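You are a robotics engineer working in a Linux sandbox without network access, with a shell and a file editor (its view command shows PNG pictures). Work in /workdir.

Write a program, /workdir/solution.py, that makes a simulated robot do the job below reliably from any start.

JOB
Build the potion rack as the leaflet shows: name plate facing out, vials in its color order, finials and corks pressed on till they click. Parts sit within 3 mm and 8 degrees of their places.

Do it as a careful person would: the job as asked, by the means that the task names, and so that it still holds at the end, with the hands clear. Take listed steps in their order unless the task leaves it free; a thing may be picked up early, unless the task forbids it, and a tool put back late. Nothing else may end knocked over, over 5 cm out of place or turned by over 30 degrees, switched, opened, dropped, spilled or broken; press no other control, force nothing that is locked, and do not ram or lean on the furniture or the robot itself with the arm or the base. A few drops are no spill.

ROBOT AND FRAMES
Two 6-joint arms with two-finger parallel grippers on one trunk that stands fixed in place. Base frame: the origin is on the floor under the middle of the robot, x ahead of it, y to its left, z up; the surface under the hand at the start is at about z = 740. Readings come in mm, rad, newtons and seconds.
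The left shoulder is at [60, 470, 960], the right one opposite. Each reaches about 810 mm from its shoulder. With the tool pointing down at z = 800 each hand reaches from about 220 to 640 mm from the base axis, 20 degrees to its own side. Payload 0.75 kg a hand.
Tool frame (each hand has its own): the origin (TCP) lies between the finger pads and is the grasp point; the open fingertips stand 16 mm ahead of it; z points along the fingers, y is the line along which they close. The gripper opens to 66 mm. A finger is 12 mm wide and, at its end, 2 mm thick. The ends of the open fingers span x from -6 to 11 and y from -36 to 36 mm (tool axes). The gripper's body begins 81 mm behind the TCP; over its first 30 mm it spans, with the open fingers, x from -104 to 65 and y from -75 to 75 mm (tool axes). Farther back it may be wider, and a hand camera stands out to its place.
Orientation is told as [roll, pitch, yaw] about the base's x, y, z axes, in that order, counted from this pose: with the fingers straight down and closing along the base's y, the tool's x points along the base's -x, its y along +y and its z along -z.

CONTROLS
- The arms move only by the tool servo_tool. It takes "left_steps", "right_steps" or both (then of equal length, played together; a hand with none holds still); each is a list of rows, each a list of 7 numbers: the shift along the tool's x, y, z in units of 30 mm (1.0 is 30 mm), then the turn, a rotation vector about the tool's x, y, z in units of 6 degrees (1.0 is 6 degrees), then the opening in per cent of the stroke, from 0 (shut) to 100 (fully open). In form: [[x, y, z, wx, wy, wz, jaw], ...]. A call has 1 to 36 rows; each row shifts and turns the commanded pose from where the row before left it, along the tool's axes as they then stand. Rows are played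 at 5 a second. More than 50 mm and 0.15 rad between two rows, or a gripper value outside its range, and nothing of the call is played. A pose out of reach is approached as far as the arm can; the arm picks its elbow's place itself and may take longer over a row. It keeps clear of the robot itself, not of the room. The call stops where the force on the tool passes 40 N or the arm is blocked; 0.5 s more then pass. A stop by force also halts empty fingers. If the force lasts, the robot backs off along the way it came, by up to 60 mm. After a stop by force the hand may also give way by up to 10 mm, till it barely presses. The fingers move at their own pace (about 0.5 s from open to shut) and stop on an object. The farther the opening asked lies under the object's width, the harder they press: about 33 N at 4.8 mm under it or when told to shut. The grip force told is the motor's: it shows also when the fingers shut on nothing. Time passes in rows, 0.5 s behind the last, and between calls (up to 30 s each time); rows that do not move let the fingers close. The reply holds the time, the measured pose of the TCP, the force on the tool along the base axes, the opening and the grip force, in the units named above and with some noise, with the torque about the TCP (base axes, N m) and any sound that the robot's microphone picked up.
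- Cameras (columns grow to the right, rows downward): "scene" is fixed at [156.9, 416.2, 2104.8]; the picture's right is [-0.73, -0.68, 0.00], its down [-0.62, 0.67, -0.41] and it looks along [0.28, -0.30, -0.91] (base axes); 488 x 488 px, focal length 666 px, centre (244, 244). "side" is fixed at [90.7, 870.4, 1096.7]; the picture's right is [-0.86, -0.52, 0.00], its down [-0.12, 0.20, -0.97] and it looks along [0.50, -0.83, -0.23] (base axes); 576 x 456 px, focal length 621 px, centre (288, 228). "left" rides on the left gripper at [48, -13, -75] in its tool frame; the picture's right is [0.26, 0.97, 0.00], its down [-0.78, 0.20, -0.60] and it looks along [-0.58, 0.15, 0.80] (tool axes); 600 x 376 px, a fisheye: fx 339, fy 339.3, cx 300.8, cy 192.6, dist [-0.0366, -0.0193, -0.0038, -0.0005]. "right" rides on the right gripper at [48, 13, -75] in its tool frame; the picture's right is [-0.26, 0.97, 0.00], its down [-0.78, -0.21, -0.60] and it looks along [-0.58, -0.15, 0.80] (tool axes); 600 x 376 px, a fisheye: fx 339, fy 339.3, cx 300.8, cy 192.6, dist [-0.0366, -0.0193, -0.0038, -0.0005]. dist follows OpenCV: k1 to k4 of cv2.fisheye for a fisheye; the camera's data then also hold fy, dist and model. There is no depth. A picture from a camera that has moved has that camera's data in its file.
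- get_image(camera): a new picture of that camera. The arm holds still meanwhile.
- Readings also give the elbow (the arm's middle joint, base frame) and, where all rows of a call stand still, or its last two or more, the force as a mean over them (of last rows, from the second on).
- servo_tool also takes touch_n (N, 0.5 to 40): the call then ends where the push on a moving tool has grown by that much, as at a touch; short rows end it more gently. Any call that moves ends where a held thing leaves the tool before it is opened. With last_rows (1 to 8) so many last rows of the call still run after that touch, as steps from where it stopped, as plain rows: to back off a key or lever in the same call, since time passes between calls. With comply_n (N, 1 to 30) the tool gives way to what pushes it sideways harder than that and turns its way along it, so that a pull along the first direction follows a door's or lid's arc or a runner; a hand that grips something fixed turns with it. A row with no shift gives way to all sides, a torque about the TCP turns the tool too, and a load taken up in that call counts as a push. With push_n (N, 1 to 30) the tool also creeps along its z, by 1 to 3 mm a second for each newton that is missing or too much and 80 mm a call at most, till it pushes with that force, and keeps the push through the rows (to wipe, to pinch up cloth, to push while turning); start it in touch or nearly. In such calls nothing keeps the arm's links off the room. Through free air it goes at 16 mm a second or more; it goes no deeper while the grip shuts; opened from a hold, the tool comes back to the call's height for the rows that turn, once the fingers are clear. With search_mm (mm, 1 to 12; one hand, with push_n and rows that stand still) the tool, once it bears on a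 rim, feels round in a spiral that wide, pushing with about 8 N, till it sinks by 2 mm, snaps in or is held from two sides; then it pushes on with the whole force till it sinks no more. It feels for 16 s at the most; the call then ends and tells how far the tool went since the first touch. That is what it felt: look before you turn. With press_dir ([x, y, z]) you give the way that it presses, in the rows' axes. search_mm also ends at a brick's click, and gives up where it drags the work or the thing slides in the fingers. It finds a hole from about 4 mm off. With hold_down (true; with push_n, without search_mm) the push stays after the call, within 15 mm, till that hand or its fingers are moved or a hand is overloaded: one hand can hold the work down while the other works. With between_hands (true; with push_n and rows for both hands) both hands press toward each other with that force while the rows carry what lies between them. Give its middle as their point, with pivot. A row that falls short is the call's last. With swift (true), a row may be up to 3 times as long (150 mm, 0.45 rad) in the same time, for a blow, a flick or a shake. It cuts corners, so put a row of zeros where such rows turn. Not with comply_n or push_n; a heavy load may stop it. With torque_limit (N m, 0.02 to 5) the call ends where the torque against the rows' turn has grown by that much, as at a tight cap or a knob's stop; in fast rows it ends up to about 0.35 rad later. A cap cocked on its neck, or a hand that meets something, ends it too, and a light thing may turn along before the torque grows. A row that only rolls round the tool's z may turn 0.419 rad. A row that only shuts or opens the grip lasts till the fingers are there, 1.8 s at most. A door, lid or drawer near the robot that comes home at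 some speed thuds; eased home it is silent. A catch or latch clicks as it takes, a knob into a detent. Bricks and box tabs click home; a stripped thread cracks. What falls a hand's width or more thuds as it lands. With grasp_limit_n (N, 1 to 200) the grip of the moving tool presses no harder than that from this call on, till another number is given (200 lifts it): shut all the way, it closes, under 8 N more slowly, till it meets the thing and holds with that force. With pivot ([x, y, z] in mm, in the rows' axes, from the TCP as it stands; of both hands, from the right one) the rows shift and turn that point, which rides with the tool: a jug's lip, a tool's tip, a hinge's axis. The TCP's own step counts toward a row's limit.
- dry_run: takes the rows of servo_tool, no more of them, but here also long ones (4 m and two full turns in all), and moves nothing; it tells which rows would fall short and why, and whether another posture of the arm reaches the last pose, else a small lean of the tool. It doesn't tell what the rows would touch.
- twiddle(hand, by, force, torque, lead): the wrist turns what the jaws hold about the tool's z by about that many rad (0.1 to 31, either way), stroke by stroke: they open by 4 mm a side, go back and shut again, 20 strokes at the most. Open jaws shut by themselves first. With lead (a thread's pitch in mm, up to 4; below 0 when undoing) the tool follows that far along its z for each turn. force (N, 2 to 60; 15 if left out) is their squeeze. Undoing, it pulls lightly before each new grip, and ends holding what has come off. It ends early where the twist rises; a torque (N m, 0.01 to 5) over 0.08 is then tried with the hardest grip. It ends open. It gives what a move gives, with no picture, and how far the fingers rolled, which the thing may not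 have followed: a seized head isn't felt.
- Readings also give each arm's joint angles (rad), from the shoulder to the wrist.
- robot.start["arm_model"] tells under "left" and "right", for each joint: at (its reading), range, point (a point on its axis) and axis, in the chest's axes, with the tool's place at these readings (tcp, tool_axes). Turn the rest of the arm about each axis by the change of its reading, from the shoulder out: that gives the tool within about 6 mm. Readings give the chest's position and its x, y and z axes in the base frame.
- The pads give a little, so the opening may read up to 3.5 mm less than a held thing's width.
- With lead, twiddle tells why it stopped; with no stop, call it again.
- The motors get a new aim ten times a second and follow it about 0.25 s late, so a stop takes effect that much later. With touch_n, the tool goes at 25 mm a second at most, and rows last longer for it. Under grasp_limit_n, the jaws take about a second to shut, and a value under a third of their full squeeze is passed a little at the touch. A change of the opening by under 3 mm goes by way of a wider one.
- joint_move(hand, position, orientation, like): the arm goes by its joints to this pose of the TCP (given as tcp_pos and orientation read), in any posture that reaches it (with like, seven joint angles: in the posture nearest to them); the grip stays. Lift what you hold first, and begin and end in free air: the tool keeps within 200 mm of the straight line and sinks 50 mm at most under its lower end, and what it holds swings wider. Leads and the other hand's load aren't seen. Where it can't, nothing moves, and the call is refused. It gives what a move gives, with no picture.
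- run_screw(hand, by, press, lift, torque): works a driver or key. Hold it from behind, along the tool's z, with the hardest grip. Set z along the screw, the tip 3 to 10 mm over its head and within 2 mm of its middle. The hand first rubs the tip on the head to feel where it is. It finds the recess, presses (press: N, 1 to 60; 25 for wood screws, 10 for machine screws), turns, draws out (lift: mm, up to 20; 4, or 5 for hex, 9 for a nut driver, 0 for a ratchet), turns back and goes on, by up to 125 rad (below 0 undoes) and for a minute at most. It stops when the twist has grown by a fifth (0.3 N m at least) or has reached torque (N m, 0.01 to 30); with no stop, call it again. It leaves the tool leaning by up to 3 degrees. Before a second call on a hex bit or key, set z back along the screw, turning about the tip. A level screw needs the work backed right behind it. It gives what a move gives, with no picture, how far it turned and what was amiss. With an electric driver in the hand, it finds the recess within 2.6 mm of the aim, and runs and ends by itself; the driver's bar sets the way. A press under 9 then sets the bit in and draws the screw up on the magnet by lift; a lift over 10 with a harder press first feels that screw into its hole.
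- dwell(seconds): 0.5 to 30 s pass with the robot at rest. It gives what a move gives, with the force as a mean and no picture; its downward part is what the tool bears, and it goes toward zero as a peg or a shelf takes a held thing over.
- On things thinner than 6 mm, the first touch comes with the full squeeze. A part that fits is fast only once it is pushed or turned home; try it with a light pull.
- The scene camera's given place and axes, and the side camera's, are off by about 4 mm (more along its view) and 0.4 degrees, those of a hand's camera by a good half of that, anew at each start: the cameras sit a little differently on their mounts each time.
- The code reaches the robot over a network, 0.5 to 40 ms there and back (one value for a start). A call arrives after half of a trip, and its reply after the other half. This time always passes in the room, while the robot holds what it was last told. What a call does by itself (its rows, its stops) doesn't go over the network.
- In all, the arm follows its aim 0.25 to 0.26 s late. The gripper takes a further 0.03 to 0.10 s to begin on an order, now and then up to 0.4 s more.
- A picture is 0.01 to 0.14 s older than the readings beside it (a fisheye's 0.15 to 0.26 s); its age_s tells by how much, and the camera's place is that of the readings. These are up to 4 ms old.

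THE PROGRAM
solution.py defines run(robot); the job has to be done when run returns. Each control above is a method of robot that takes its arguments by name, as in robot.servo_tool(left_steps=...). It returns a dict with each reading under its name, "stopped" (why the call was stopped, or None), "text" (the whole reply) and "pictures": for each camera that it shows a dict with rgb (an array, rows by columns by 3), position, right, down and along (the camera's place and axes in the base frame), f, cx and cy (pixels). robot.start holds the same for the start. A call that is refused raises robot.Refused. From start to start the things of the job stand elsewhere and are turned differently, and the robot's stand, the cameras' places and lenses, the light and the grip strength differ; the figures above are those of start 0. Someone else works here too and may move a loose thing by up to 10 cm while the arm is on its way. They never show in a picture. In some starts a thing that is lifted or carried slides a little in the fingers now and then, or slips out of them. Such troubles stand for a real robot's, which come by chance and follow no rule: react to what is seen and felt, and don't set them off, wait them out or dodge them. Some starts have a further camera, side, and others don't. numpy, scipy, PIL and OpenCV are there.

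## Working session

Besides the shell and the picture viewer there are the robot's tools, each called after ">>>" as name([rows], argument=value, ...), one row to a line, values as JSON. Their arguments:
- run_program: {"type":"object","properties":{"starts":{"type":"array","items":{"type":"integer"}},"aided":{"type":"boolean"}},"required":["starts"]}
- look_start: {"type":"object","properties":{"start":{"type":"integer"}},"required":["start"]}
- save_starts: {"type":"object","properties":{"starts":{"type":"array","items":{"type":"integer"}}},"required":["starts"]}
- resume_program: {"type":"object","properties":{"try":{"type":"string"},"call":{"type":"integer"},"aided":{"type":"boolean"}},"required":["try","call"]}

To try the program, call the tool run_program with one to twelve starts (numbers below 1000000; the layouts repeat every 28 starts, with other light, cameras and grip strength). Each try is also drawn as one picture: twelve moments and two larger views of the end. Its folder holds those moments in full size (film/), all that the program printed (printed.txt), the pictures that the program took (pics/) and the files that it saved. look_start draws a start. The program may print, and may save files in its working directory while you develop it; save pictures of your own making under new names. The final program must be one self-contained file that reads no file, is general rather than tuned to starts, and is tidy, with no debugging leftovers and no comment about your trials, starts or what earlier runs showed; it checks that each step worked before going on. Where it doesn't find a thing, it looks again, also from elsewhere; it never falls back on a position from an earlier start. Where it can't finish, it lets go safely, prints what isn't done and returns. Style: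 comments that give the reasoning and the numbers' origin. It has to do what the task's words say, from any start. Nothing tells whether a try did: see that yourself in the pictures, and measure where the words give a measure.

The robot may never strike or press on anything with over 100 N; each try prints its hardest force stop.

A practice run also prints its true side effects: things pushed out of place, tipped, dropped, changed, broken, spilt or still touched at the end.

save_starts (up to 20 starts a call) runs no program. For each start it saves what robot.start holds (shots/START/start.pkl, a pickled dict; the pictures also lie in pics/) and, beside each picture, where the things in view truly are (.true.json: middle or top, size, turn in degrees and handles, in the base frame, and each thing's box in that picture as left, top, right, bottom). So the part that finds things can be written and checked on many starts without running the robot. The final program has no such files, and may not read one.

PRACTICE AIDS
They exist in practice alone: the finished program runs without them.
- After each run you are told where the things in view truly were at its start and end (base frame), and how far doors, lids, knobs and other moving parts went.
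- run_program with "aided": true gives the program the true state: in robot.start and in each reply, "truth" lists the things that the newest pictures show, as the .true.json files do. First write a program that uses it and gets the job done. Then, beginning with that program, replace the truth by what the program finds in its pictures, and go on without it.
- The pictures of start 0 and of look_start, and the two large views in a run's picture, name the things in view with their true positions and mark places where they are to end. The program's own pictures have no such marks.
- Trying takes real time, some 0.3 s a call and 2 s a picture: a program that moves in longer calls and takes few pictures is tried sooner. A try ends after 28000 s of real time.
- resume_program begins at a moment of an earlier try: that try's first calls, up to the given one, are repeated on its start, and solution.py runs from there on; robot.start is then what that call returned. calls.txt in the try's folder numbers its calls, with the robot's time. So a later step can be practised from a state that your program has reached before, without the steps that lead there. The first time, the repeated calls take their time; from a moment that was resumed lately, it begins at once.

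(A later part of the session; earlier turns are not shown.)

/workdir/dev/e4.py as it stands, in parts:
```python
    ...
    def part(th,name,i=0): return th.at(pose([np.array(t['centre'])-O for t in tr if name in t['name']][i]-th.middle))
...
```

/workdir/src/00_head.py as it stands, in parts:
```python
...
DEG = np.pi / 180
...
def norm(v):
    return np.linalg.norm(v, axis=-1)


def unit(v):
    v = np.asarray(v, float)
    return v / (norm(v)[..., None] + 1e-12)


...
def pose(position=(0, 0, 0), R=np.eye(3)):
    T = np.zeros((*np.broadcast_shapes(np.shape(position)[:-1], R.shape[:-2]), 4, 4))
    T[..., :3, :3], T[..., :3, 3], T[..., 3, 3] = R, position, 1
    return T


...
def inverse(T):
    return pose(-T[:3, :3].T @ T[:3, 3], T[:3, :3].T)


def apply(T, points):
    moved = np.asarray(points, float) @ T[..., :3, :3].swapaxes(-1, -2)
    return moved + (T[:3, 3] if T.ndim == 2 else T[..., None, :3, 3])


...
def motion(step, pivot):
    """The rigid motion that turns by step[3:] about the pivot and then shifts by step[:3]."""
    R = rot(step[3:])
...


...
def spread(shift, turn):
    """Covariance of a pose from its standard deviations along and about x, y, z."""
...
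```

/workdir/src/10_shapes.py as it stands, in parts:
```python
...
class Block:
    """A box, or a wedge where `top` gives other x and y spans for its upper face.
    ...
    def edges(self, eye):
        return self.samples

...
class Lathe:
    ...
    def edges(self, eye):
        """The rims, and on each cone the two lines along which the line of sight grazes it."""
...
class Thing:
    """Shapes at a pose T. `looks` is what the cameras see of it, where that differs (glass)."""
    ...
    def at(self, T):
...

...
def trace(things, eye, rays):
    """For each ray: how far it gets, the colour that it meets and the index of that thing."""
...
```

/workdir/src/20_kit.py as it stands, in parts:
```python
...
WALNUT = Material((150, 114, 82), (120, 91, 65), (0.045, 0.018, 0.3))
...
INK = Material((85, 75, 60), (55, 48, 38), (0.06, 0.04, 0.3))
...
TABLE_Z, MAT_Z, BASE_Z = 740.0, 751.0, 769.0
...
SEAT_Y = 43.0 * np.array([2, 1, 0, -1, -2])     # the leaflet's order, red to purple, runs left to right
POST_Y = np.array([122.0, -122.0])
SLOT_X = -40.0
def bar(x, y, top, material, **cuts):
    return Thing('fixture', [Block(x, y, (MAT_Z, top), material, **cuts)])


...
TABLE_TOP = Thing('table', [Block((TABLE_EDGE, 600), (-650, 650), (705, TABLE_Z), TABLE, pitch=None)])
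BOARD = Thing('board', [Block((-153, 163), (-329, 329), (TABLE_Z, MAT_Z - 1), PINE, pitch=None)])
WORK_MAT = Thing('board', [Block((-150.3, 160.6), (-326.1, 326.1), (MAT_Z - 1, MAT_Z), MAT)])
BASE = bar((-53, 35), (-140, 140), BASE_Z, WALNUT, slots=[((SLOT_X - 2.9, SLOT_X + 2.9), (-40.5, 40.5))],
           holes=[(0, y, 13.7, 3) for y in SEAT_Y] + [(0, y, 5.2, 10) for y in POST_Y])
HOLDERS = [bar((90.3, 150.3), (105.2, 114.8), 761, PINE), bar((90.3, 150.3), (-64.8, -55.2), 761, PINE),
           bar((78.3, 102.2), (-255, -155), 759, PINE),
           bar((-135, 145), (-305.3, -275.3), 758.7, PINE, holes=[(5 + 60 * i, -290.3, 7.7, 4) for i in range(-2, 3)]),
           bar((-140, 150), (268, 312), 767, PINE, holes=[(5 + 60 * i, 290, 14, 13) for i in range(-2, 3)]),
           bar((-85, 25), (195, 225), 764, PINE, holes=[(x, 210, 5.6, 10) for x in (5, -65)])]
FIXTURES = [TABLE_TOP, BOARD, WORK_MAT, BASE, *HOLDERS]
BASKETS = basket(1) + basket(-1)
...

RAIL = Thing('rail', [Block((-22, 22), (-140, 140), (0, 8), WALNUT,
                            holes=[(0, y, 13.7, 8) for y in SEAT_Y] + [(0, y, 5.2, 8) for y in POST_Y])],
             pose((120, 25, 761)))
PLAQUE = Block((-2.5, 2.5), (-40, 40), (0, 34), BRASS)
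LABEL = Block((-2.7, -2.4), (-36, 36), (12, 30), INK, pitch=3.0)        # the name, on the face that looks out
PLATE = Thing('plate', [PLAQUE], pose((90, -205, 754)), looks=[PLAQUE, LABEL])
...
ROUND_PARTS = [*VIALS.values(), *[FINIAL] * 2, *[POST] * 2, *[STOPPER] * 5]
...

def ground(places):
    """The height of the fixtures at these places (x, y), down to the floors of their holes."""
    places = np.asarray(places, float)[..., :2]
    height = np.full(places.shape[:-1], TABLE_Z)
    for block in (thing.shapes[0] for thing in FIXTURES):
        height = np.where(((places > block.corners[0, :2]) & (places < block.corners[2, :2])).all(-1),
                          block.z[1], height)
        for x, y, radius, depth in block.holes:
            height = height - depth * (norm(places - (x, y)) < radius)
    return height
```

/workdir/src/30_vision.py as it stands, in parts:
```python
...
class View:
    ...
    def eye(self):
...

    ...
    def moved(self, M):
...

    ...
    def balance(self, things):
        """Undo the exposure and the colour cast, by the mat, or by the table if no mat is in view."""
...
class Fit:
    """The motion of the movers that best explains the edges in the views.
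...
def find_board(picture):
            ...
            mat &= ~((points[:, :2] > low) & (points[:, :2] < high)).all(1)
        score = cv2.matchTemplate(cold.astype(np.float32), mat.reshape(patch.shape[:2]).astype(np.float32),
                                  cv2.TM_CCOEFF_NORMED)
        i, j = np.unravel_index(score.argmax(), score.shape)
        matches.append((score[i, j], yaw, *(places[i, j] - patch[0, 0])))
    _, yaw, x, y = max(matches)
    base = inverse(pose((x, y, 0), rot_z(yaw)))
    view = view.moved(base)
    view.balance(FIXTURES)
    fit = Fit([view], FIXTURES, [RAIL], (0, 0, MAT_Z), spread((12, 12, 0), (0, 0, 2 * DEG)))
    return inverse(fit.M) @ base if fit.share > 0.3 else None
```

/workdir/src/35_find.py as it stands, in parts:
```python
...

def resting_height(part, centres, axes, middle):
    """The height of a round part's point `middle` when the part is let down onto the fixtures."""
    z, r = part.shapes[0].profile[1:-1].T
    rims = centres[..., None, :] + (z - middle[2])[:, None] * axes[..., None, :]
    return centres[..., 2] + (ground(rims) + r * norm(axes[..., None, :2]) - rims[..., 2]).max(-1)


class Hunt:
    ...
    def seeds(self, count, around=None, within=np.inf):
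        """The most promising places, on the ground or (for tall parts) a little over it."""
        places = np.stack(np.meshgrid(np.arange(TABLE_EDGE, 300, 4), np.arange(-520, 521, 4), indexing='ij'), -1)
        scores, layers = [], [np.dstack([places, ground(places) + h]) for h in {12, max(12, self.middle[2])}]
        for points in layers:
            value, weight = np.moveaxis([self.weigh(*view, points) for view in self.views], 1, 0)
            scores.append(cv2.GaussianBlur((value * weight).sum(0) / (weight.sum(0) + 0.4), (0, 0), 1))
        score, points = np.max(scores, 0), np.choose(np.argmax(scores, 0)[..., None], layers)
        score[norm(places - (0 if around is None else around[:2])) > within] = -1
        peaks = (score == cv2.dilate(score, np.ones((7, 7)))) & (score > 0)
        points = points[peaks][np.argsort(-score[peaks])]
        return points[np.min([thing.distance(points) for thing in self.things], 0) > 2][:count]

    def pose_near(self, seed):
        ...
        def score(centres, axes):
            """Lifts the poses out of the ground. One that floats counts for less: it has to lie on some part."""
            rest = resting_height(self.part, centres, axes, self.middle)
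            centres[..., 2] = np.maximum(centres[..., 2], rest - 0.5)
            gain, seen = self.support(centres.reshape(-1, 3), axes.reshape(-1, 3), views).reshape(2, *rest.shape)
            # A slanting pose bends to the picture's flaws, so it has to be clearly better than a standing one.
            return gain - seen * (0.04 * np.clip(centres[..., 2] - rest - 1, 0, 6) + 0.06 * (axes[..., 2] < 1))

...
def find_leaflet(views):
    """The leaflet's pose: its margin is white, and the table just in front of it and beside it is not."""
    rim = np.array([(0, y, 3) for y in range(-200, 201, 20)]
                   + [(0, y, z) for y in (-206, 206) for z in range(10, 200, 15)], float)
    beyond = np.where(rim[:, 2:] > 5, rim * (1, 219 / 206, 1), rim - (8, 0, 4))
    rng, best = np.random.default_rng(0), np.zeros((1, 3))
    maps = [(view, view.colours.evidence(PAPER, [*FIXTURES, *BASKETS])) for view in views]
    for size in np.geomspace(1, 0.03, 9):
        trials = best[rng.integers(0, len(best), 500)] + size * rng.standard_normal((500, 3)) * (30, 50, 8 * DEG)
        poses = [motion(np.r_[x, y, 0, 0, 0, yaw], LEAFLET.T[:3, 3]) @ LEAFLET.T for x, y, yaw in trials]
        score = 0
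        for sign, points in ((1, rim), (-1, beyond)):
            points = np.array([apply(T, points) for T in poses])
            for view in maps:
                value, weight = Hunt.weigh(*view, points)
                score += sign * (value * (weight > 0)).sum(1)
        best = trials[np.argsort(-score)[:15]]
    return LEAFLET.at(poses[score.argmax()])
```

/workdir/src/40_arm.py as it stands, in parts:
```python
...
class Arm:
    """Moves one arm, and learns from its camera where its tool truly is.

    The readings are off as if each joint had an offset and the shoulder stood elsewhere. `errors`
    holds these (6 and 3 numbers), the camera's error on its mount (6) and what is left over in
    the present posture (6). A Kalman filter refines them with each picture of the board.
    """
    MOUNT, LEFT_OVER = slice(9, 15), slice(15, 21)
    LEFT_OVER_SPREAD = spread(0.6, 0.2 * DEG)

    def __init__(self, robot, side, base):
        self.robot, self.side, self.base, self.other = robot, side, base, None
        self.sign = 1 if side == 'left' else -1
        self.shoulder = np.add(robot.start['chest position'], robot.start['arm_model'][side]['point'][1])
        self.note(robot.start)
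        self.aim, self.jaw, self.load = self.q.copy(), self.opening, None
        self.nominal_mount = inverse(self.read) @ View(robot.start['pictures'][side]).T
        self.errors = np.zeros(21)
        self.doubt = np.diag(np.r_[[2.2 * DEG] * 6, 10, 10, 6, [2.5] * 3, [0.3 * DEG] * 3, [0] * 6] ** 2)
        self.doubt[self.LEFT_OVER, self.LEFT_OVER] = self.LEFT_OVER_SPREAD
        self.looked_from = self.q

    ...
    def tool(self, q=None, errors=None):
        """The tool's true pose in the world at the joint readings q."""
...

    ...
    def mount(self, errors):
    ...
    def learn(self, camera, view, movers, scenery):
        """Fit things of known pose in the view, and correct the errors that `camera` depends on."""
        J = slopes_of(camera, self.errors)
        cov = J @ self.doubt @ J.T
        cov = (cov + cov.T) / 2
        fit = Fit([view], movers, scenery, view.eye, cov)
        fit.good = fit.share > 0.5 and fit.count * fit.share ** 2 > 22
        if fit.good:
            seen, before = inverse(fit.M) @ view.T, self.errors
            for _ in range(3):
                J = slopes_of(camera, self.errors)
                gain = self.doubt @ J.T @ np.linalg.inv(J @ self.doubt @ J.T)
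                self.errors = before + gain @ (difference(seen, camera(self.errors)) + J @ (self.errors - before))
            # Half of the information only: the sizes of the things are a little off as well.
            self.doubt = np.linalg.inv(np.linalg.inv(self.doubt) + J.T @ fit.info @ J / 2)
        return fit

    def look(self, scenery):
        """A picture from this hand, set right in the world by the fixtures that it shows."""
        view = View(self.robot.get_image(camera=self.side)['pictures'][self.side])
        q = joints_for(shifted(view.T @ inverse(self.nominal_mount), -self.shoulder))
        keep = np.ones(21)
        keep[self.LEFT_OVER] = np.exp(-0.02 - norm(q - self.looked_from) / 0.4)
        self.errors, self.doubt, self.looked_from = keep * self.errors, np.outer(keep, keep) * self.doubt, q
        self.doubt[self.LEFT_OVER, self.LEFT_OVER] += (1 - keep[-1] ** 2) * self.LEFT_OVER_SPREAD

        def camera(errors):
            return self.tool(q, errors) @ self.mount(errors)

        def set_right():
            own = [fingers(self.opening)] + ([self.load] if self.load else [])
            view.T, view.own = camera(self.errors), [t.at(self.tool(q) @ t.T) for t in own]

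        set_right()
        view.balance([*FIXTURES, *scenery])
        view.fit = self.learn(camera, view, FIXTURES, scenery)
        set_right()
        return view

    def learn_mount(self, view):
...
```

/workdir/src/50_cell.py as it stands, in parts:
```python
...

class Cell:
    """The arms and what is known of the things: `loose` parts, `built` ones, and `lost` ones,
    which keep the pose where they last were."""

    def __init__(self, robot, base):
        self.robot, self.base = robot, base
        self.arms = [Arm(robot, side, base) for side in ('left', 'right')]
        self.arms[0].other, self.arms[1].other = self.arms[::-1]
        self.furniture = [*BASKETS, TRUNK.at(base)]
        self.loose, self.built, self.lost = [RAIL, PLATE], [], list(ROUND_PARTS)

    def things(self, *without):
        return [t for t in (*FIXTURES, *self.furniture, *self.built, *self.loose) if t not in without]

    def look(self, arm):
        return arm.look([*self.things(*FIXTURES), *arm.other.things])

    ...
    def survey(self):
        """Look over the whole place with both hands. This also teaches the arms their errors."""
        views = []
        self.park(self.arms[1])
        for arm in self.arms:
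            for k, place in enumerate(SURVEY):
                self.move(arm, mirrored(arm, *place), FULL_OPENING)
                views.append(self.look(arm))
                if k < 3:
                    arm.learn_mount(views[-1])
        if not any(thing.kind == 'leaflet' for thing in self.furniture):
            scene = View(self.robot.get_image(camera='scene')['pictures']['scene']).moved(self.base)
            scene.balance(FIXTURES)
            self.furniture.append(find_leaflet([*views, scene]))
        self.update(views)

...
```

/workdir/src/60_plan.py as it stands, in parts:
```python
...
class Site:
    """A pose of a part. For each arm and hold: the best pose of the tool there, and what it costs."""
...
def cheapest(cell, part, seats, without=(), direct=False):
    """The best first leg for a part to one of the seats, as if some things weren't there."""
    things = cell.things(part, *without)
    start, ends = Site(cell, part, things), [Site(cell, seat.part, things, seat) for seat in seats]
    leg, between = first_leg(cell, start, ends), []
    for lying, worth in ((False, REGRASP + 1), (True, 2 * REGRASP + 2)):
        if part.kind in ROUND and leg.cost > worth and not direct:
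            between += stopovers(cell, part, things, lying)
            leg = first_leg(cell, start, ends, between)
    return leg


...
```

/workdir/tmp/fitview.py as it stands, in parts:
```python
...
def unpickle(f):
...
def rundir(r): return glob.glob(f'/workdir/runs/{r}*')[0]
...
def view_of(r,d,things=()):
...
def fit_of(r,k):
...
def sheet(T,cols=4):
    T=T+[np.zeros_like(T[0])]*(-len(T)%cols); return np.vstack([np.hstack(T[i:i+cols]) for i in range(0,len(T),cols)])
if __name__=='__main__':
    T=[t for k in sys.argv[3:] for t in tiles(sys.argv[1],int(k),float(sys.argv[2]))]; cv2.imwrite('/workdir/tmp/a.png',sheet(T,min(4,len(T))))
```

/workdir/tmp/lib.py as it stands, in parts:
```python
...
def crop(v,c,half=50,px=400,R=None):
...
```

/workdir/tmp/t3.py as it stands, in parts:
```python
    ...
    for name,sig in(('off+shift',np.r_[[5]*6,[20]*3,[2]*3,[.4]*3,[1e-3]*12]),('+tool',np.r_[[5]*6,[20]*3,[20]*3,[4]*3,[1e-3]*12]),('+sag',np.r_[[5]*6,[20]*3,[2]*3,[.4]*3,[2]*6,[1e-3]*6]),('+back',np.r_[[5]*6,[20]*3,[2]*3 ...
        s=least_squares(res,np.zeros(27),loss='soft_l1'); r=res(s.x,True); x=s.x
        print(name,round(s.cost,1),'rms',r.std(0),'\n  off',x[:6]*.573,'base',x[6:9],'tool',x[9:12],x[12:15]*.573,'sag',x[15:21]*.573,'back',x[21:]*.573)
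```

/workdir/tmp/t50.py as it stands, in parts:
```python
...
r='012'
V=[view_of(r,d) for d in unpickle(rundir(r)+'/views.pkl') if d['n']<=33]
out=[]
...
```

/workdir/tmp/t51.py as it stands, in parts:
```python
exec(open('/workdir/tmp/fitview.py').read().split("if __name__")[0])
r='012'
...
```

View /workdir/tmp/a.png

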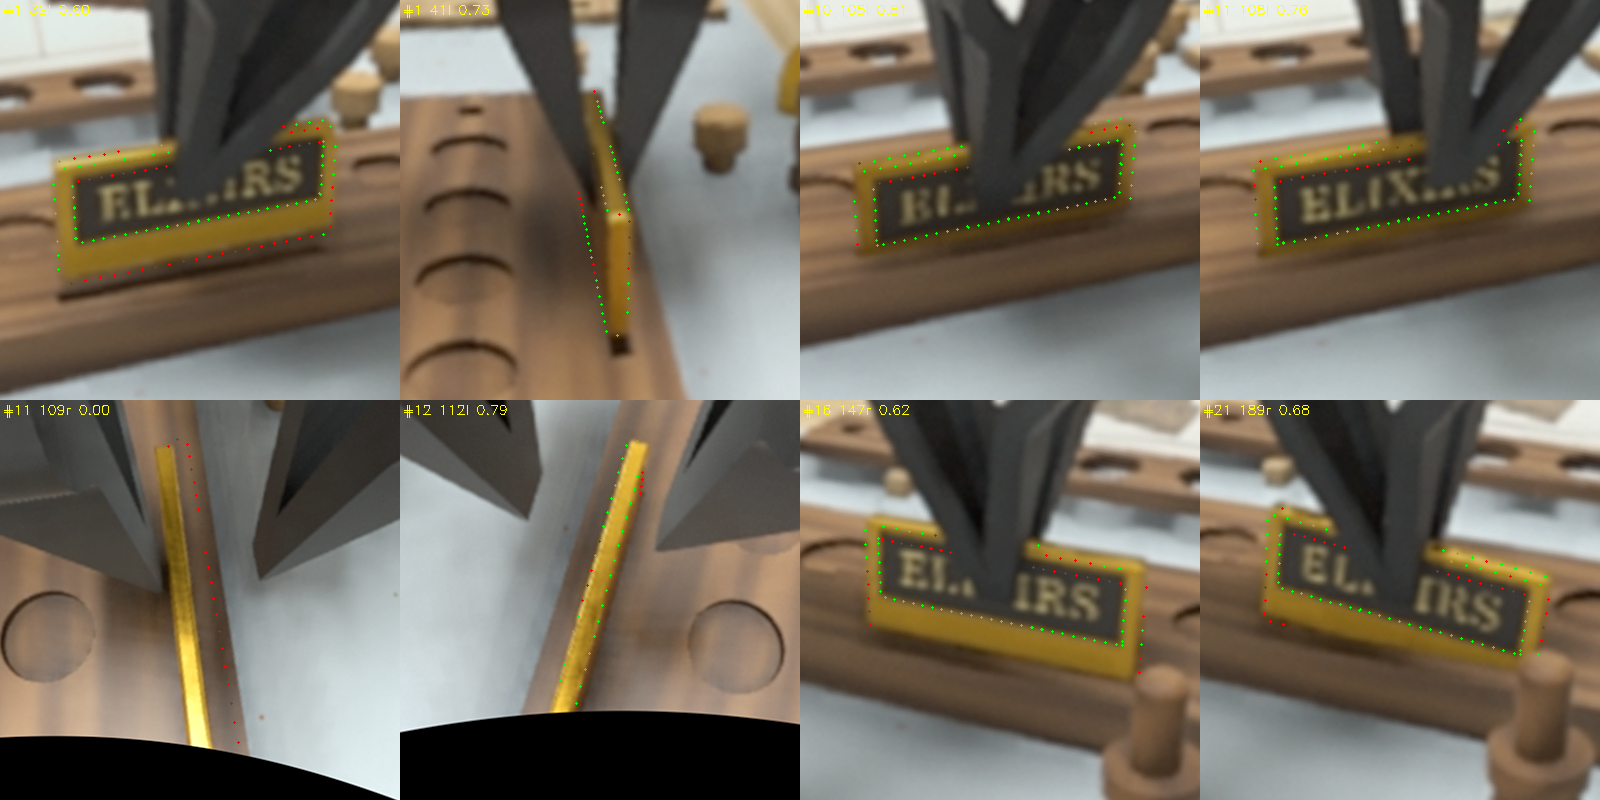

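```bash
cd /workdir; cat > tmp/t52.py <<'E'
exec(open('/workdir/tmp/fitview.py').read().split("if __name__")[0])
r='012'; D={d['n']:d for d in unpickle(rundir(r)+'/views.pkl')}
out=[]
for n in (39,105,108,109,112,147):
    v=view_of(r,D[n]); print(n,v.eye,D[n]['share'],D[n]['count'])
    im,proj=crop(v,(-40,0,775),90,530); im=(255*(im/255)**.8).astype(np.uint8)
    for t,col in ((BASE,(0,255,255)),(PLATE.at(pose((-40,0,761))),(255,0,255)),(RAIL,(0,255,255))):
        for s in t.looks:
            P=apply(t.T,s.edges(0)[:,:3]); P=P[trace([t,BASE],v.eye,unit(P-v.eye))[0]>norm(P-v.eye)-1.5]
            for q in proj(P): cv2.circle(im,tuple(np.rint(q).astype(int)),1,col,-1)
    cv2.putText(im,str(n),(3,14),0,.5,(0,255,255)); out.append(im)
cv2.imwrite('/workdir/tmp/a.png',sheet(out,3))
E
OMP_NUM_THREADS=1 timeout 300 python3 tmp/t52.py
```

```text
39 [-270.06   86.8   916.47] 0.9538745387453874 517
105 [-273.48   88.32  901.9 ] 0.6388308977035491 306
108 [-273.25   88.39  901.81] 0.640495867768595 310
109 [-40.32  31.96 888.43] 0.5961538461538461 62
112 [-27.95 -49.1  917.11] 0.7768595041322314 188
147 [-278.11  -93.04  915.91] 0.8346303501945526 429
```

View /workdir/tmp/a.png

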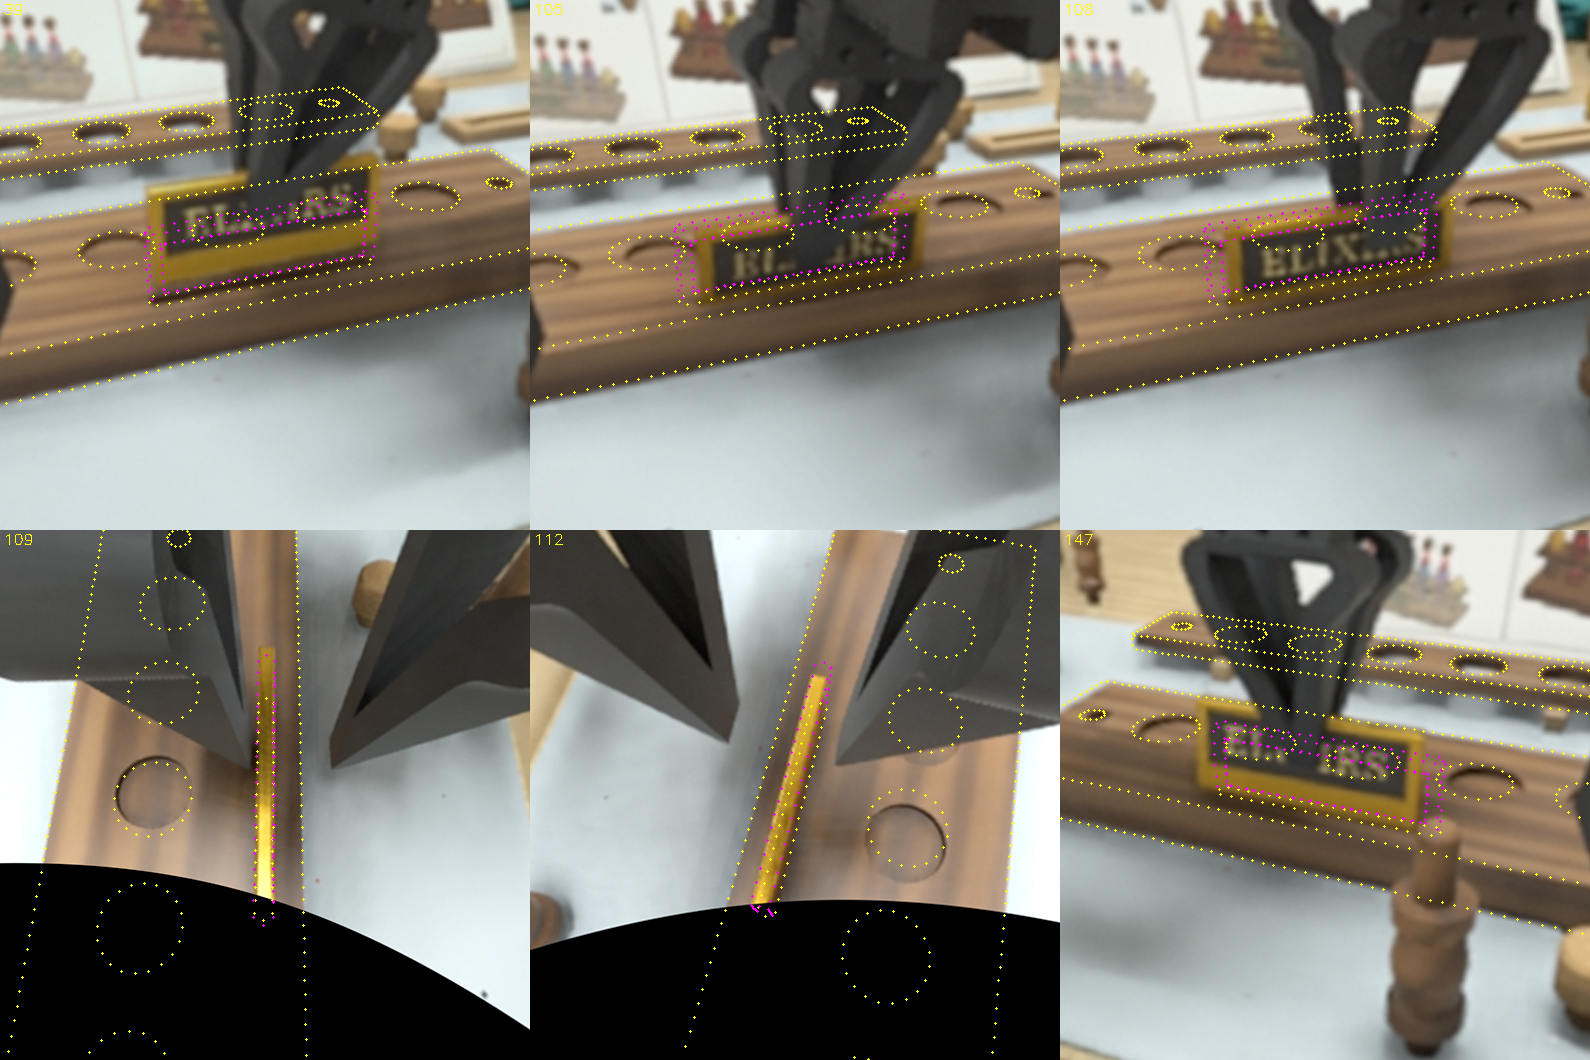

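```bash
cd /workdir; ls runs/012_start4 runs/012_start4/film; cat runs/012_start4/printed.txt | tail -20; cat > tmp/t53.py <<'E'
exec(open('/workdir/tmp/fitview.py').read().split("if __name__")[0])
r='012'
for e in unpickle(rundir(r)+'/calls.pkl'):
    if e['n'] in (32,39,100,105,108,147,194):
        print(e['n'],[(t.get('name'),t.get('middle',t.get('centre',t.get('top')))) for t in e['r'].get('truth',[]) if any(k in t['name'] for k in('base','plate','rail'))])
        if e['n']==39: print(e['r']['truth'][0],[t['name'] for t in e['r']['truth']])
for d in unpickle(rundir(r)+'/views.pkl'):
    if d['n']>36: print(d['n'],d['side'],'%.2f %d'%(d['share'],d['count']),d['T'][:3,3],d['errors'][:6]/DEG,d['errors'][6:9])
E
OMP_NUM_THREADS=1 timeout 300 python3 tmp/t53.py | cut -c1-420 | head -70
```

```text
runs/012_start4:
calls.pkl
calls.txt
film
film.png
fits.pkl
log.txt
pics
printed.txt
solution.py
states.pkl
views.pkl

runs/012_start4/film:
00_0s.png
01_26s.png
02_42s.png
03_67s.png
04_91s.png
05_104s.png
06_123s.png
07_137s.png
08_167s.png
09_199s.png
10_221s.png
11_249s.png
plate: the plate doesn't go in
exit
built 0 calls 197 sim 249 real 396 (robot 369) cpu 28
32 [('name plate', [570.0, -170.0, 771.0]), ('rack rail', [600.0, 60.0, 765.0])]
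39 [('name plate', [441.0, 34.0, 792.0]), ('rack rail', [600.0, 60.0, 765.0])]
{'name': 'name plate', 'centre': [441.0, 34.0, 792.0], 'size': [80.0, 5.0, 34.0], 'yaw': -90.0, 'tilt': 1, 'foot_top_z': [775.0, 809.0]} ['name plate', 'rack rail', 'turned post', 'turned post', 'red vial', 'yellow vial', 'green vial', 'blue vial', 'purple vial', 'acorn finial', 'acorn finial', 'cork stopper', 'cork stopper', 'cork stopper', 'cork stopper', 'cork stopper']
100 [('name plate', [441.0, 35.0, 785.0]), ('rack rail', [600.0, 60.0, 765.0])]
105 [('name plate', [435.0, 30.0, 779.0]), ('rack rail', [600.0, 60.0, 765.0])]
108 [('name plate', [436.0, 30.0, 779.0]), ('rack rail', [600.0, 60.0, 765.0])]
147 [('name plate', [438.0, 40.0, 786.0]), ('rack rail', [600.0, 60.0, 765.0])]
194 [('name plate', [439.0, 34.0, 783.0]), ('rack rail', [600.0, 60.0, 765.0])]
37 right 0.96 52 [-26.43  24.57 895.59] [ 0.54  0.05  0.09 -2.75  0.15 -0.45] [-3.9   7.62  1.3 ]
39 left 0.95 517 [-270.06   86.8   916.47] [-1.74 -0.23  0.49  4.3  -1.69  1.31] [-2.58  2.    1.15]
41 left 0.97 428 [-14.   243.99 920.78] [-1.75 -0.21  0.46  4.32 -1.68  1.3 ] [-2.7   2.03  1.05]
53 right 0.94 47 [-31.24  29.35 888.01] [ 0.54  0.05  0.09 -2.75  0.15 -0.45] [-3.9   7.62  1.3 ]
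55 left 0.95 475 [-272.69   87.59  905.86] [-1.76 -0.19  0.52  4.31 -1.77  1.31] [-2.68  2.1   1.39]
59 right 0.93 51 [-29.9   34.49 886.84] [ 0.54  0.05  0.09 -2.75  0.15 -0.45] [-3.9   7.62  1.3 ]
60 left 0.95 440 [-272.8    87.89  904.52] [-1.77 -0.2   0.48  4.3  -1.72  1.31] [-2.68  2.19  1.11]
64 right 0.94 51 [-30.5   34.49 886.76] [ 0.54  0.05  0.09 -2.75  0.15 -0.45] [-3.9   7.62  1.3 ]
65 left 0.96 450 [-272.95   88.03  903.98] [-1.77 -0.19  0.47  4.3  -1.71  1.3 ] [-2.71  2.21  1.06]
69 right 0.94 58 [-30.61  34.71 886.38] [ 0.54  0.05  0.09 -2.75  0.15 -0.45] [-3.9   7.62  1.3 ]
70 left 0.95 446 [-273.21   88.16  903.47] [-1.77 -0.2   0.47  4.3  -1.7   1.3 ] [-2.7   2.21  0.97]
74 right 0.91 52 [-30.88  37.28 885.65] [ 0.54  0.05  0.09 -2.75  0.15 -0.45] [-3.9   7.62  1.3 ]
75 left 0.96 452 [-273.31   88.24  903.13] [-1.77 -0.2   0.46  4.3  -1.7   1.3 ] [-2.71  2.22  0.95]
79 right 0.94 58 [-33.45  37.51 885.34] [ 0.54  0.05  0.09 -2.75  0.15 -0.45] [-3.9   7.62  1.3 ]
80 left 0.96 448 [-273.41   88.25  902.85] [-1.77 -0.2   0.46  4.3  -1.69  1.3 ] [-2.7   2.21  0.93]
89 right 0.81 56 [-33.29  35.49 884.91] [ 0.54  0.05  0.09 -2.75  0.15 -0.45] [-3.9   7.62  1.3 ]
90 left 0.94 451 [-273.51   88.35  902.35] [-1.77 -0.2   0.46  4.3  -1.69  1.3 ] [-2.7   2.21  0.92]
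99 right 0.95 59 [-30.76  36.88 883.7 ] [ 0.54  0.05  0.09 -2.75  0.15 -0.45] [-3.9   7.62  1.3 ]
100 left 0.94 453 [-273.68   88.34  902.09] [-1.77 -0.2   0.46  4.3  -1.69  1.3 ] [-2.7   2.2   0.94]
104 right 0.68 52 [-39.07  36.61 875.25] [ 0.54  0.05  0.09 -2.75  0.15 -0.45] [-3.9   7.62  1.3 ]
105 left 0.64 306 [-273.48   88.32  901.9 ] [-1.76 -0.21  0.46  4.3  -1.68  1.31] [-2.69  2.19  0.89]
108 left 0.64 310 [-273.25   88.39  901.81] [-1.76 -0.21  0.46  4.3  -1.68  1.31] [-2.67  2.17  0.84]
109 right 0.60 62 [-40.32  31.96 888.43] [ 0.33 -0.02  0.68 -2.68 -0.39 -0.75] [-3.4   9.39  3.5 ]
112 left 0.78 188 [-27.95 -49.1  917.11] [-1.68 -0.17  0.6   4.33 -1.82  1.34] [-2.57  1.42  1.7 ]
118 left 0.92 35 [-27.02 -41.7  883.22] [-1.68 -0.17  0.6   4.33 -1.82  1.34] [-2.57  1.42  1.7 ]
120 right 0.82 454 [-279.16  -92.03  917.98] [ 0.3  -0.07  0.28 -2.71  0.06 -0.68] [-3.93  9.39  1.36]
122 right 0.57 322 [-140.87 -231.22  917.03] [ 0.26 -0.01  0.18 -2.66  0.13 -0.69] [-3.94  9.4   1.39]
131 left 0.97 32 [-21.03 -41.12 877.09] [-1.68 -0.17  0.6   4.33 -1.82  1.34] [-2.57  1.42  1.7 ]
133 right 0.83 429 [-277.93  -95.79  914.66] [ 0.26  0.01  0.09 -2.67  0.18 -0.64] [-4.18  9.35  1.32]
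142 left 0.97 30 [-18.59 -40.32 876.45] [-1.68 -0.17  0.6   4.33 -1.82  1.34] [-2.57  1.42  1.7 ]
143 right 0.82 416 [-277.96  -93.96  915.42] [ 0.26  0.04  0.04 -2.69  0.19 -0.63] [-4.41  9.42  1.45]
146 left 0.97 32 [-19.92 -38.25 875.51] [-1.68 -0.17  0.6   4.33 -1.82  1.34] [-2.57  1.42  1.7 ]
147 right 0.83 429 [-278.11  -93.04  915.91] [ 0.25  0.07  0.01 -2.7   0.19 -0.63] [-4.59  9.47  1.59]
156 left 0.94 32 [-19.85 -39.36 875.48] [-1.68 -0.17  0.6   4.33 -1.82  1.34] [-2.57  1.42  1.7 ]
157 right 0.85 434 [-278.19  -92.12  916.23] [ 0.25  0.1  -0.02 -2.71  0.19 -0.62] [-4.76  9.5   1.7 ]
160 left 0.97 33 [-19.83 -39.78 876.01] [-1.68 -0.17  0.6   4.33 -1.82  1.34] [-2.57  1.42  1.7 ]
161 right 0.84 432 [-278.41  -91.62  916.43] [ 0.25  0.12 -0.05 -2.72  0.19 -0.61] [-4.88  9.53  1.79]
165 left 1.00 31 [-20.09 -38.97 876.02] [-1.68 -0.17  0.6   4.33 -1.82  1.34] [-2.57  1.42  1.7 ]
166 right 0.84 442 [-278.67  -91.18  916.58] [ 0.24  0.14 -0.07 -2.73  0.19 -0.61] [-5.    9.56  1.85]
175 left 0.94 31 [-19.49 -37.35 875.44] [-1.68 -0.17  0.6   4.33 -1.82  1.34] [-2.57  1.42  1.7 ]
176 right 0.84 438 [-278.81  -90.73  916.57] [ 0.24  0.16 -0.09 -2.74  0.19 -0.6 ] [-5.11  9.59  1.9 ]
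188 left 0.97 30 [-19.86 -40.94 873.48] [-1.68 -0.17  0.6   4.33 -1.82  1.34] [-2.57  1.42  1.7 ]
189 right 0.84 446 [-279.24  -90.39  916.55] [ 0.24  0.17 -0.12 -2.74  0.2  -0.6 ] [-5.21  9.62  1.91]
193 left 1.00 29 [-19.49 -35.56 875.65] [-1.68 -0.17  0.6   4.33 -1.82  1.34] [-2.57  1.42  1.7 ]
194 right 0.84 438 [-279.33  -90.07  916.57] [ 0.23  0.18 -0.14 -2.75  0.21 -0.6 ] [-5.28  9.64  1.94]
```

```bash
cd /workdir; cat > tmp/t54.py <<'E'
exec(open('/workdir/tmp/fitview.py').read().split("if __name__")[0])
r='012'
rest=[t for t in FIXTURES if t is not BASE]
for d in unpickle(rundir(r)+'/views.pkl'):
    if d['count']>200:
        v=view_of(r,d)
        f=Fit([v],[*rest,RAIL],[BASE],v.eye,spread(2,.5*DEG)); v=v.moved(inverse(f.M))
        g=Fit([v],[BASE],[*rest,RAIL],(0,0,760),spread((4,4,0),(0,0,1.5*DEG)))
        print(d['n'],d['side'],'%.2f %d'%(f.share,f.count),'%.2f %d'%(g.share,g.count),g.step[:2],'%.2f'%(g.step[5]/DEG))
for e in unpickle(rundir(r)+'/calls.pkl'):
    if 97<=e['n']<=107 and e['name']=='servo_tool': print(e['n'],e['r']['right_tcp_pos'],e['r']['right_ft_force'],len(e['args'].get('right_steps',[])))
E
OMP_NUM_THREADS=1 timeout 500 python3 tmp/t54.py
```

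```text
3 left 0.86 603 1.00 229 [-0.32 -0.11] -0.12
5 left 0.80 721 0.95 273 [-0.12 -0.1 ] -0.04
7 left 0.87 798 0.89 195 [-0.14  0.17] -0.03
9 left 0.92 688 0.91 175 [0.06 0.07] -0.04
11 left 0.87 257 0.94 80 [-0.72  0.97] -0.26
13 left 0.86 692 0.82 190 [0.49 0.4 ] 0.18
15 left 0.90 359 0.00 0 [0. 0.] 0.00
17 right 0.85 536 1.00 213 [ 0.07 -0.03] -0.10
19 right 0.78 722 0.98 272 [-0.03 -0.57] 0.04
21 right 0.86 741 0.96 192 [-0.22 -0.25] -0.01
23 right 0.94 630 0.96 162 [-0.06 -0.61] -0.01
25 right 0.81 205 1.00 91 [4.47 1.5 ] -0.90
27 right 0.89 581 0.98 207 [ 0.55 -0.58] -0.08
29 right 0.92 319 0.00 0 [0. 0.] 0.00
39 left 0.71 444 0.84 252 [-0.1   0.01] -0.08
41 left 0.76 405 0.85 245 [-0.02  0.18] -0.05
55 left 0.72 408 0.81 240 [-0.19  0.1 ] -0.12
60 left 0.73 415 0.80 238 [-0.1   0.07] -0.09
65 left 0.74 422 0.78 233 [-0.23  0.23] -0.15
70 left 0.73 422 0.79 236 [-0.08  0.31] -0.11
75 left 0.73 421 0.77 228 [-0.25  0.39] -0.11
80 left 0.71 406 0.75 223 [-0.09  0.25] -0.13
90 left 0.73 419 0.70 207 [-0.12  0.34] -0.13
100 left 0.72 414 0.72 216 [-0.15  0.26] -0.10
105 left 0.70 403 0.67 195 [-3.69 -4.37] -0.36
108 left 0.76 439 0.70 204 [-3.67 -4.58] -0.33
120 right 0.77 475 0.72 221 [-2.81 -4.58] 0.04
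122 right 0.74 435 0.79 285 [-2.83 -5.21] 0.09
133 right 0.78 469 0.63 193 [-2.83 -4.65] 0.04
143 right 0.78 468 0.70 212 [-2.4  -4.35] -0.03
147 right 0.76 456 0.63 194 [-2.04 -4.24] -0.08
157 right 0.78 467 0.63 196 [-1.99 -4.12] -0.06
161 right 0.78 466 0.65 201 [-1.91 -4.05] -0.07
166 right 0.78 476 0.63 196 [-1.86 -3.93] -0.09
176 right 0.77 456 0.64 199 [-1.7  -3.77] -0.09
189 right 0.74 440 0.68 210 [-2.08 -3.99] 0.03
194 right 0.73 430 0.67 207 [-1.98 -3.99] 0.01
97 [443.4, 35.9, 821.2] [0.1, 0.5, 0.5] 2
98 [440.2, 32.4, 801.6] [3.6, 3.4, 16.9] 4
101 [435.7, 30.1, 794.5] [7.6, 8.3, 11.1] 12
102 [434.4, 28.3, 794.5] [1.0, 1.3, 11.1] 3
103 [434.0, 28.0, 794.6] [9.3, 10.9, 5.0] 2
106 [431.8, 25.8, 791.4] [0.8, 0.3, 1.0] 1
107 [427.6, 20.3, 809.8] [3.5, 4.8, -2.8] 6
```

View /workdir/runs/012_start4/film/11_249s.png

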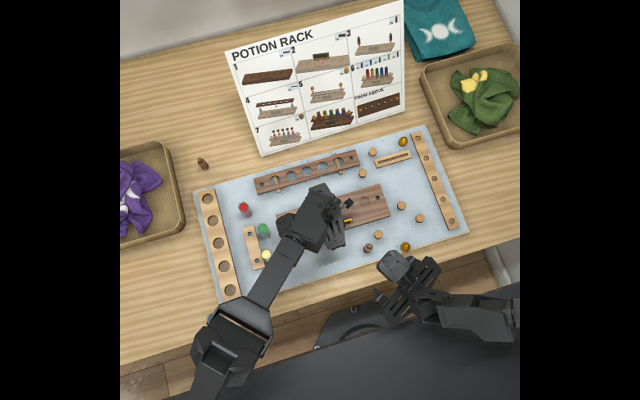

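```bash
cd /workdir
cat > tmp/t55.py <<'E'
exec(open('/workdir/tmp/fitview.py').read().split("if __name__")[0])
r='012'; Fs=[fit_of(r,k) for k in (1,2,3,5,7,8,9,13,14,16,18,21)]
for z0,z1,hw in [(12,30,36),(12,31,36),(11,31,36),(11.5,31.5,36),(11,31,36.5),(11,31,37),(10.5,31,36.5),(11,32,36.5),(10,31,36.5),(11,30.5,36.5),(12,32,36.5)]:
    P=Thing('plate',[PLAQUE],looks=[PLAQUE,Block((-2.7,-2.4),(-hw,hw),(z0,z1),INK,pitch=3.)]); S=[]
    for V,M,Sc,p,cov,step in Fs:
        f=Fit(V,[P.at(M[0].T)],Sc,p,cov); S.append((f.share,f.count,(f.M@M[0].T)[2,3]))
    S=np.array(S); print(z0,z1,hw,S[:,:2].mean(0),S[:,2])
E
OMP_NUM_THREADS=1 timeout 500 python3 tmp/t55.py
```

```text
12 30 36 [ 0.71 77.42] [773.83 768.35 768.57 768.16 768.29 768.41 767.93 773.79 768.93 768.35 768.17 765.55]
12 31 36 [ 0.77 84.42] [774.06 768.34 768.6  768.16 768.19 768.38 767.82 773.84 769.07 768.39 768.19 765.58]
11 31 36 [ 0.81 91.67] [774.53 768.77 769.06 768.85 768.6  768.78 768.24 774.98 770.4  769.68 769.27 766.64]
11.5 31.5 36 [ 0.78 86.67] [774.17 768.41 768.69 768.41 768.31 768.44 767.93 774.48 769.7  768.91 768.76 766.06]
11 31 36.5 [ 0.8  88.58] [774.49 768.78 769.04 768.78 768.57 768.79 768.18 774.91 770.43 769.67 769.21 766.57]
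11 31 37 [ 0.73 83.92] [774.47 768.8  769.04 768.83 768.6  768.78 768.2  774.93 770.43 769.64 769.11 766.5 ]
10.5 31 36.5 [ 0.78 89.58] [774.72 769.31 769.47 769.36 768.81 768.86 768.36 775.2  770.56 770.02 769.79 766.96]
11 32 36.5 [ 0.79 86.17] [774.25 769.24 769.15 768.98 768.68 768.81 768.31 774.72 769.89 769.44 769.19 766.48]
10 31 36.5 [ 0.73 84.58] [774.95 770.04 769.89 770.12 769.91 769.98 768.75 775.5  770.77 770.29 770.05 767.27]
11 30.5 36.5 [ 0.77 86.08] [774.61 769.06 769.27 768.89 768.79 768.97 768.37 774.91 770.52 769.7  769.2  766.51]
12 32 36.5 [ 0.78 82.5 ] [773.74 767.96 768.28 767.87 767.82 767.96 767.57 773.91 769.1  768.57 768.29 765.66]
```

```bash
cd /workdir; python3 - <<'E'
def sub(p,*pairs):
    s=open(p).read()
    for a,b in pairs:
        assert s.count(a)==1,(p,a,s.count(a)); s=s.replace(a,b)
    open(p,'w').write(s)
open('/workdir/tmp/sub.py','w').write('''def sub(p,*pairs):
    s=open('/workdir/'+p).read()
    for a,b in pairs:
        assert s.count(a)==1,(p,a,s.count(a)); s=s.replace(a,b)
    open('/workdir/'+p,'w').write(s)
''')
sub('src/20_kit.py',
("(-36, 36), (12, 30)","(-36, 36), (11, 31)"),
("""BASE = bar((-53, 35), (-140, 140), BASE_Z, WALNUT, slots=[((SLOT_X - 2.9, SLOT_X + 2.9), (-40.5, 40.5))],
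           holes=[(0, y, 13.7, 3) for y in SEAT_Y] + [(0, y, 5.2, 10) for y in POST_Y])
""",""),
("FIXTURES = [TABLE_TOP, BOARD, WORK_MAT, BASE, *HOLDERS]","FIXTURES = [TABLE_TOP, BOARD, WORK_MAT, *HOLDERS]"),
("RAIL = Thing(","""BASE = bar((-53, 35), (-140, 140), BASE_Z, WALNUT, slots=[((SLOT_X - 2.9, SLOT_X + 2.9), (-40.5, 40.5))],
           holes=[(0, y, 13.7, 3) for y in SEAT_Y] + [(0, y, 5.2, 10) for y in POST_Y])
RAIL = Thing("""),
("return Thing('fixture', [Block","return Thing('bar', [Block"),
('''def ground(places):
    """The height of the fixtures at these places (x, y), down to the floors of their holes."""
    places = np.asarray(places, float)[..., :2]
    height = np.full(places.shape[:-1], TABLE_Z)
    for block in (thing.shapes[0] for thing in FIXTURES):
        height = np.where(((places > block.corners[0, :2]) & (places < block.corners[2, :2])).all(-1),
                          block.z[1], height)
        for x, y, radius, depth in block.holes:
            height = height - depth * (norm(places - (x, y)) < radius)
    return height''','''def ground(places, things):
    """The height of the board and the bars on it at these places (x, y), down to the floors of their holes."""
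    height = np.full(places.shape[:-1], TABLE_Z)
    for thing in (t for t in things if t.kind in ('board', 'bar')):
        block, at = thing.shapes[0], (places[..., :2] - thing.T[:2, 3]) @ thing.T[:2, :2]
        height = np.where(((at > block.corners[0, :2]) & (at < block.corners[2, :2])).all(-1), block.z[1], height)
        for x, y, radius, depth in block.holes:
            height = height - depth * (norm(at - (x, y)) < radius)
    return height'''))
sub('src/30_vision.py',
("""    view.balance(FIXTURES)
    fit = Fit([view], FIXTURES, [RAIL],""","""    view.balance([*FIXTURES, BASE])
    fit = Fit([view], [*FIXTURES, BASE], [RAIL],"""))
sub('src/35_find.py',
("def resting_height(part, centres, axes, middle):","def resting_height(part, centres, axes, middle, things):"),
("(ground(rims) + r","(ground(rims, things) + r"),
("ground(places) + h]) for h in {12, max(12, self.middle[2])}]","floor + h]) for h in {12, max(12, self.middle[2])}]"),
("        scores, layers = [], [np","        floor = ground(places, self.things)\n        scores, layers = [], [np"),
("resting_height(self.part, centres, axes, self.middle)","resting_height(self.part, centres, axes, self.middle, self.things)"),
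("[*FIXTURES, *BASKETS])) for view","[*FIXTURES, BASE, *BASKETS])) for view"))
sub('src/40_arm.py',
("""    holds these (6 and 3 numbers), the camera's error on its mount (6) and what is left over in
    the present posture (6). A Kalman filter refines them with each picture of the board.
    \"\"\"
    MOUNT, LEFT_OVER = slice(9, 15), slice(15, 21)""","""    holds these (6 and 3 numbers), the camera's error on its mount (6), what is left over in the
    present posture (6) and how far the rack has slid (6). A Kalman filter refines them with each
    picture of the board.
    \"\"\"
    MOUNT, LEFT_OVER, SLIDE = slice(9, 15), slice(15, 21), slice(21, 27)"""),
("np.zeros(21)","np.zeros(27)"),("[0.3 * DEG] * 3, [0] * 6]","[0.3 * DEG] * 3, [0] * 12]"),
("""            self.doubt = np.linalg.inv(np.linalg.inv(self.doubt) + J.T @ fit.info @ J / 2)
""","""            self.doubt = np.linalg.solve(np.eye(27) + self.doubt @ J.T @ fit.info @ J / 2, self.doubt)
"""),
('''    def look(self, scenery):
        """A picture from this hand, set right in the world by the fixtures that it shows."""
''','''    def look(self, rack, scenery):
        """A picture from this hand, set right in the world by the fixtures and the rack that it shows."""
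'''),
("""        keep = np.ones(21)
        keep[self.LEFT_OVER] = np.exp(-0.02 - norm(q - self.looked_from) / 0.4)
        self.errors, self.doubt, self.looked_from = keep * self.errors, np.outer(keep, keep) * self.doubt, q
        self.doubt[self.LEFT_OVER, self.LEFT_OVER] += (1 - keep[-1] ** 2) * self.LEFT_OVER_SPREAD

        def camera(errors):
            return self.tool(q, errors) @ self.mount(errors)
""","""        fade = np.exp(-0.02 - norm(q - self.looked_from) / 0.4)
        keep = np.r_[np.ones(15), np.full(6, fade), np.zeros(6)]
        self.errors, self.doubt, self.looked_from = keep * self.errors, np.outer(keep, keep) * self.doubt, q
        self.doubt[self.LEFT_OVER, self.LEFT_OVER] += (1 - fade ** 2) * self.LEFT_OVER_SPREAD
        self.doubt[self.SLIDE, self.SLIDE] = rack.doubt

        def camera(errors):
            return self.tool(q, errors) @ self.mount(errors)

        def slide(errors):
            return motion(errors[self.SLIDE], rack.base.centre)
"""),
("""        view.balance([*FIXTURES, *scenery])
        view.fit = self.learn(camera, view, FIXTURES, scenery)
        set_right()
        return view
""","""        view.balance([*FIXTURES, *rack.things, *scenery])
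        view.fits = [self.learn(camera, view, FIXTURES, [*rack.things, *scenery])]
        set_right()
        view.fits.append(self.learn(lambda errors: inverse(slide(errors)) @ camera(errors), view, rack.frame,
                                    [*FIXTURES, *rack.things[len(rack.frame):], *scenery]))
        rack.T, rack.doubt = slide(self.errors) @ rack.T, self.doubt[self.SLIDE, self.SLIDE].copy()
        set_right()
        return view
"""))
sub('src/50_cell.py',
('''class Cell:
    """The arms and what is known of the things: `loose` parts, `built` ones, and `lost` ones,
    which keep the pose where they last were."""
''','''class Rack:
    """The base with the parts that are `built` onto it, in its own frame. It only lies on the mat
    and slides under a push of 5 to 10 N, so its pose T is followed in every picture."""

    def __init__(self):
        self.T, self.built, self.doubt = np.eye(4), [], spread((1, 1, 0), (0, 0, 0.3 * DEG))

    def placed(self, part):
        return part.at(self.T @ part.T)

    @property
    def base(self):
        return self.placed(BASE)

    @property
    def things(self):
        return [self.placed(part) for part in (BASE, *self.built)]

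    @property
    def frame(self):
        """The parts up to the rail, whose long edges tell the pose best."""
        return self.things[:5]

    def pushed(self):
        self.doubt = self.doubt + spread((2.5, 2.5, 0), (0, 0, 0.8 * DEG))


class Cell:
    """The arms and what is known of the things: the rack, `loose` parts, and `lost` ones, which
    keep the pose where they last were."""
'''),
("self.loose, self.built, self.lost = [RAIL, PLATE], [], list(ROUND_PARTS)","self.rack, self.loose, self.lost = Rack(), [RAIL, PLATE], list(ROUND_PARTS)"),
("*self.furniture, *self.built, *self.loose)","*self.rack.things, *self.furniture, *self.loose)"),
("arm.look([*self.things(*FIXTURES), *arm.other.things])","arm.look(self.rack, [*self.furniture, *self.loose, *arm.other.things])"),
("            scene.balance(FIXTURES)","            scene.balance(self.things())"))
sub('src/60_plan.py',
("[Site(cell, seat.part, things, seat) for seat in seats]","[Site(cell, cell.rack.placed(seat.part), things, seat) for seat in seats]"))
E
```

```text
(no output)
```

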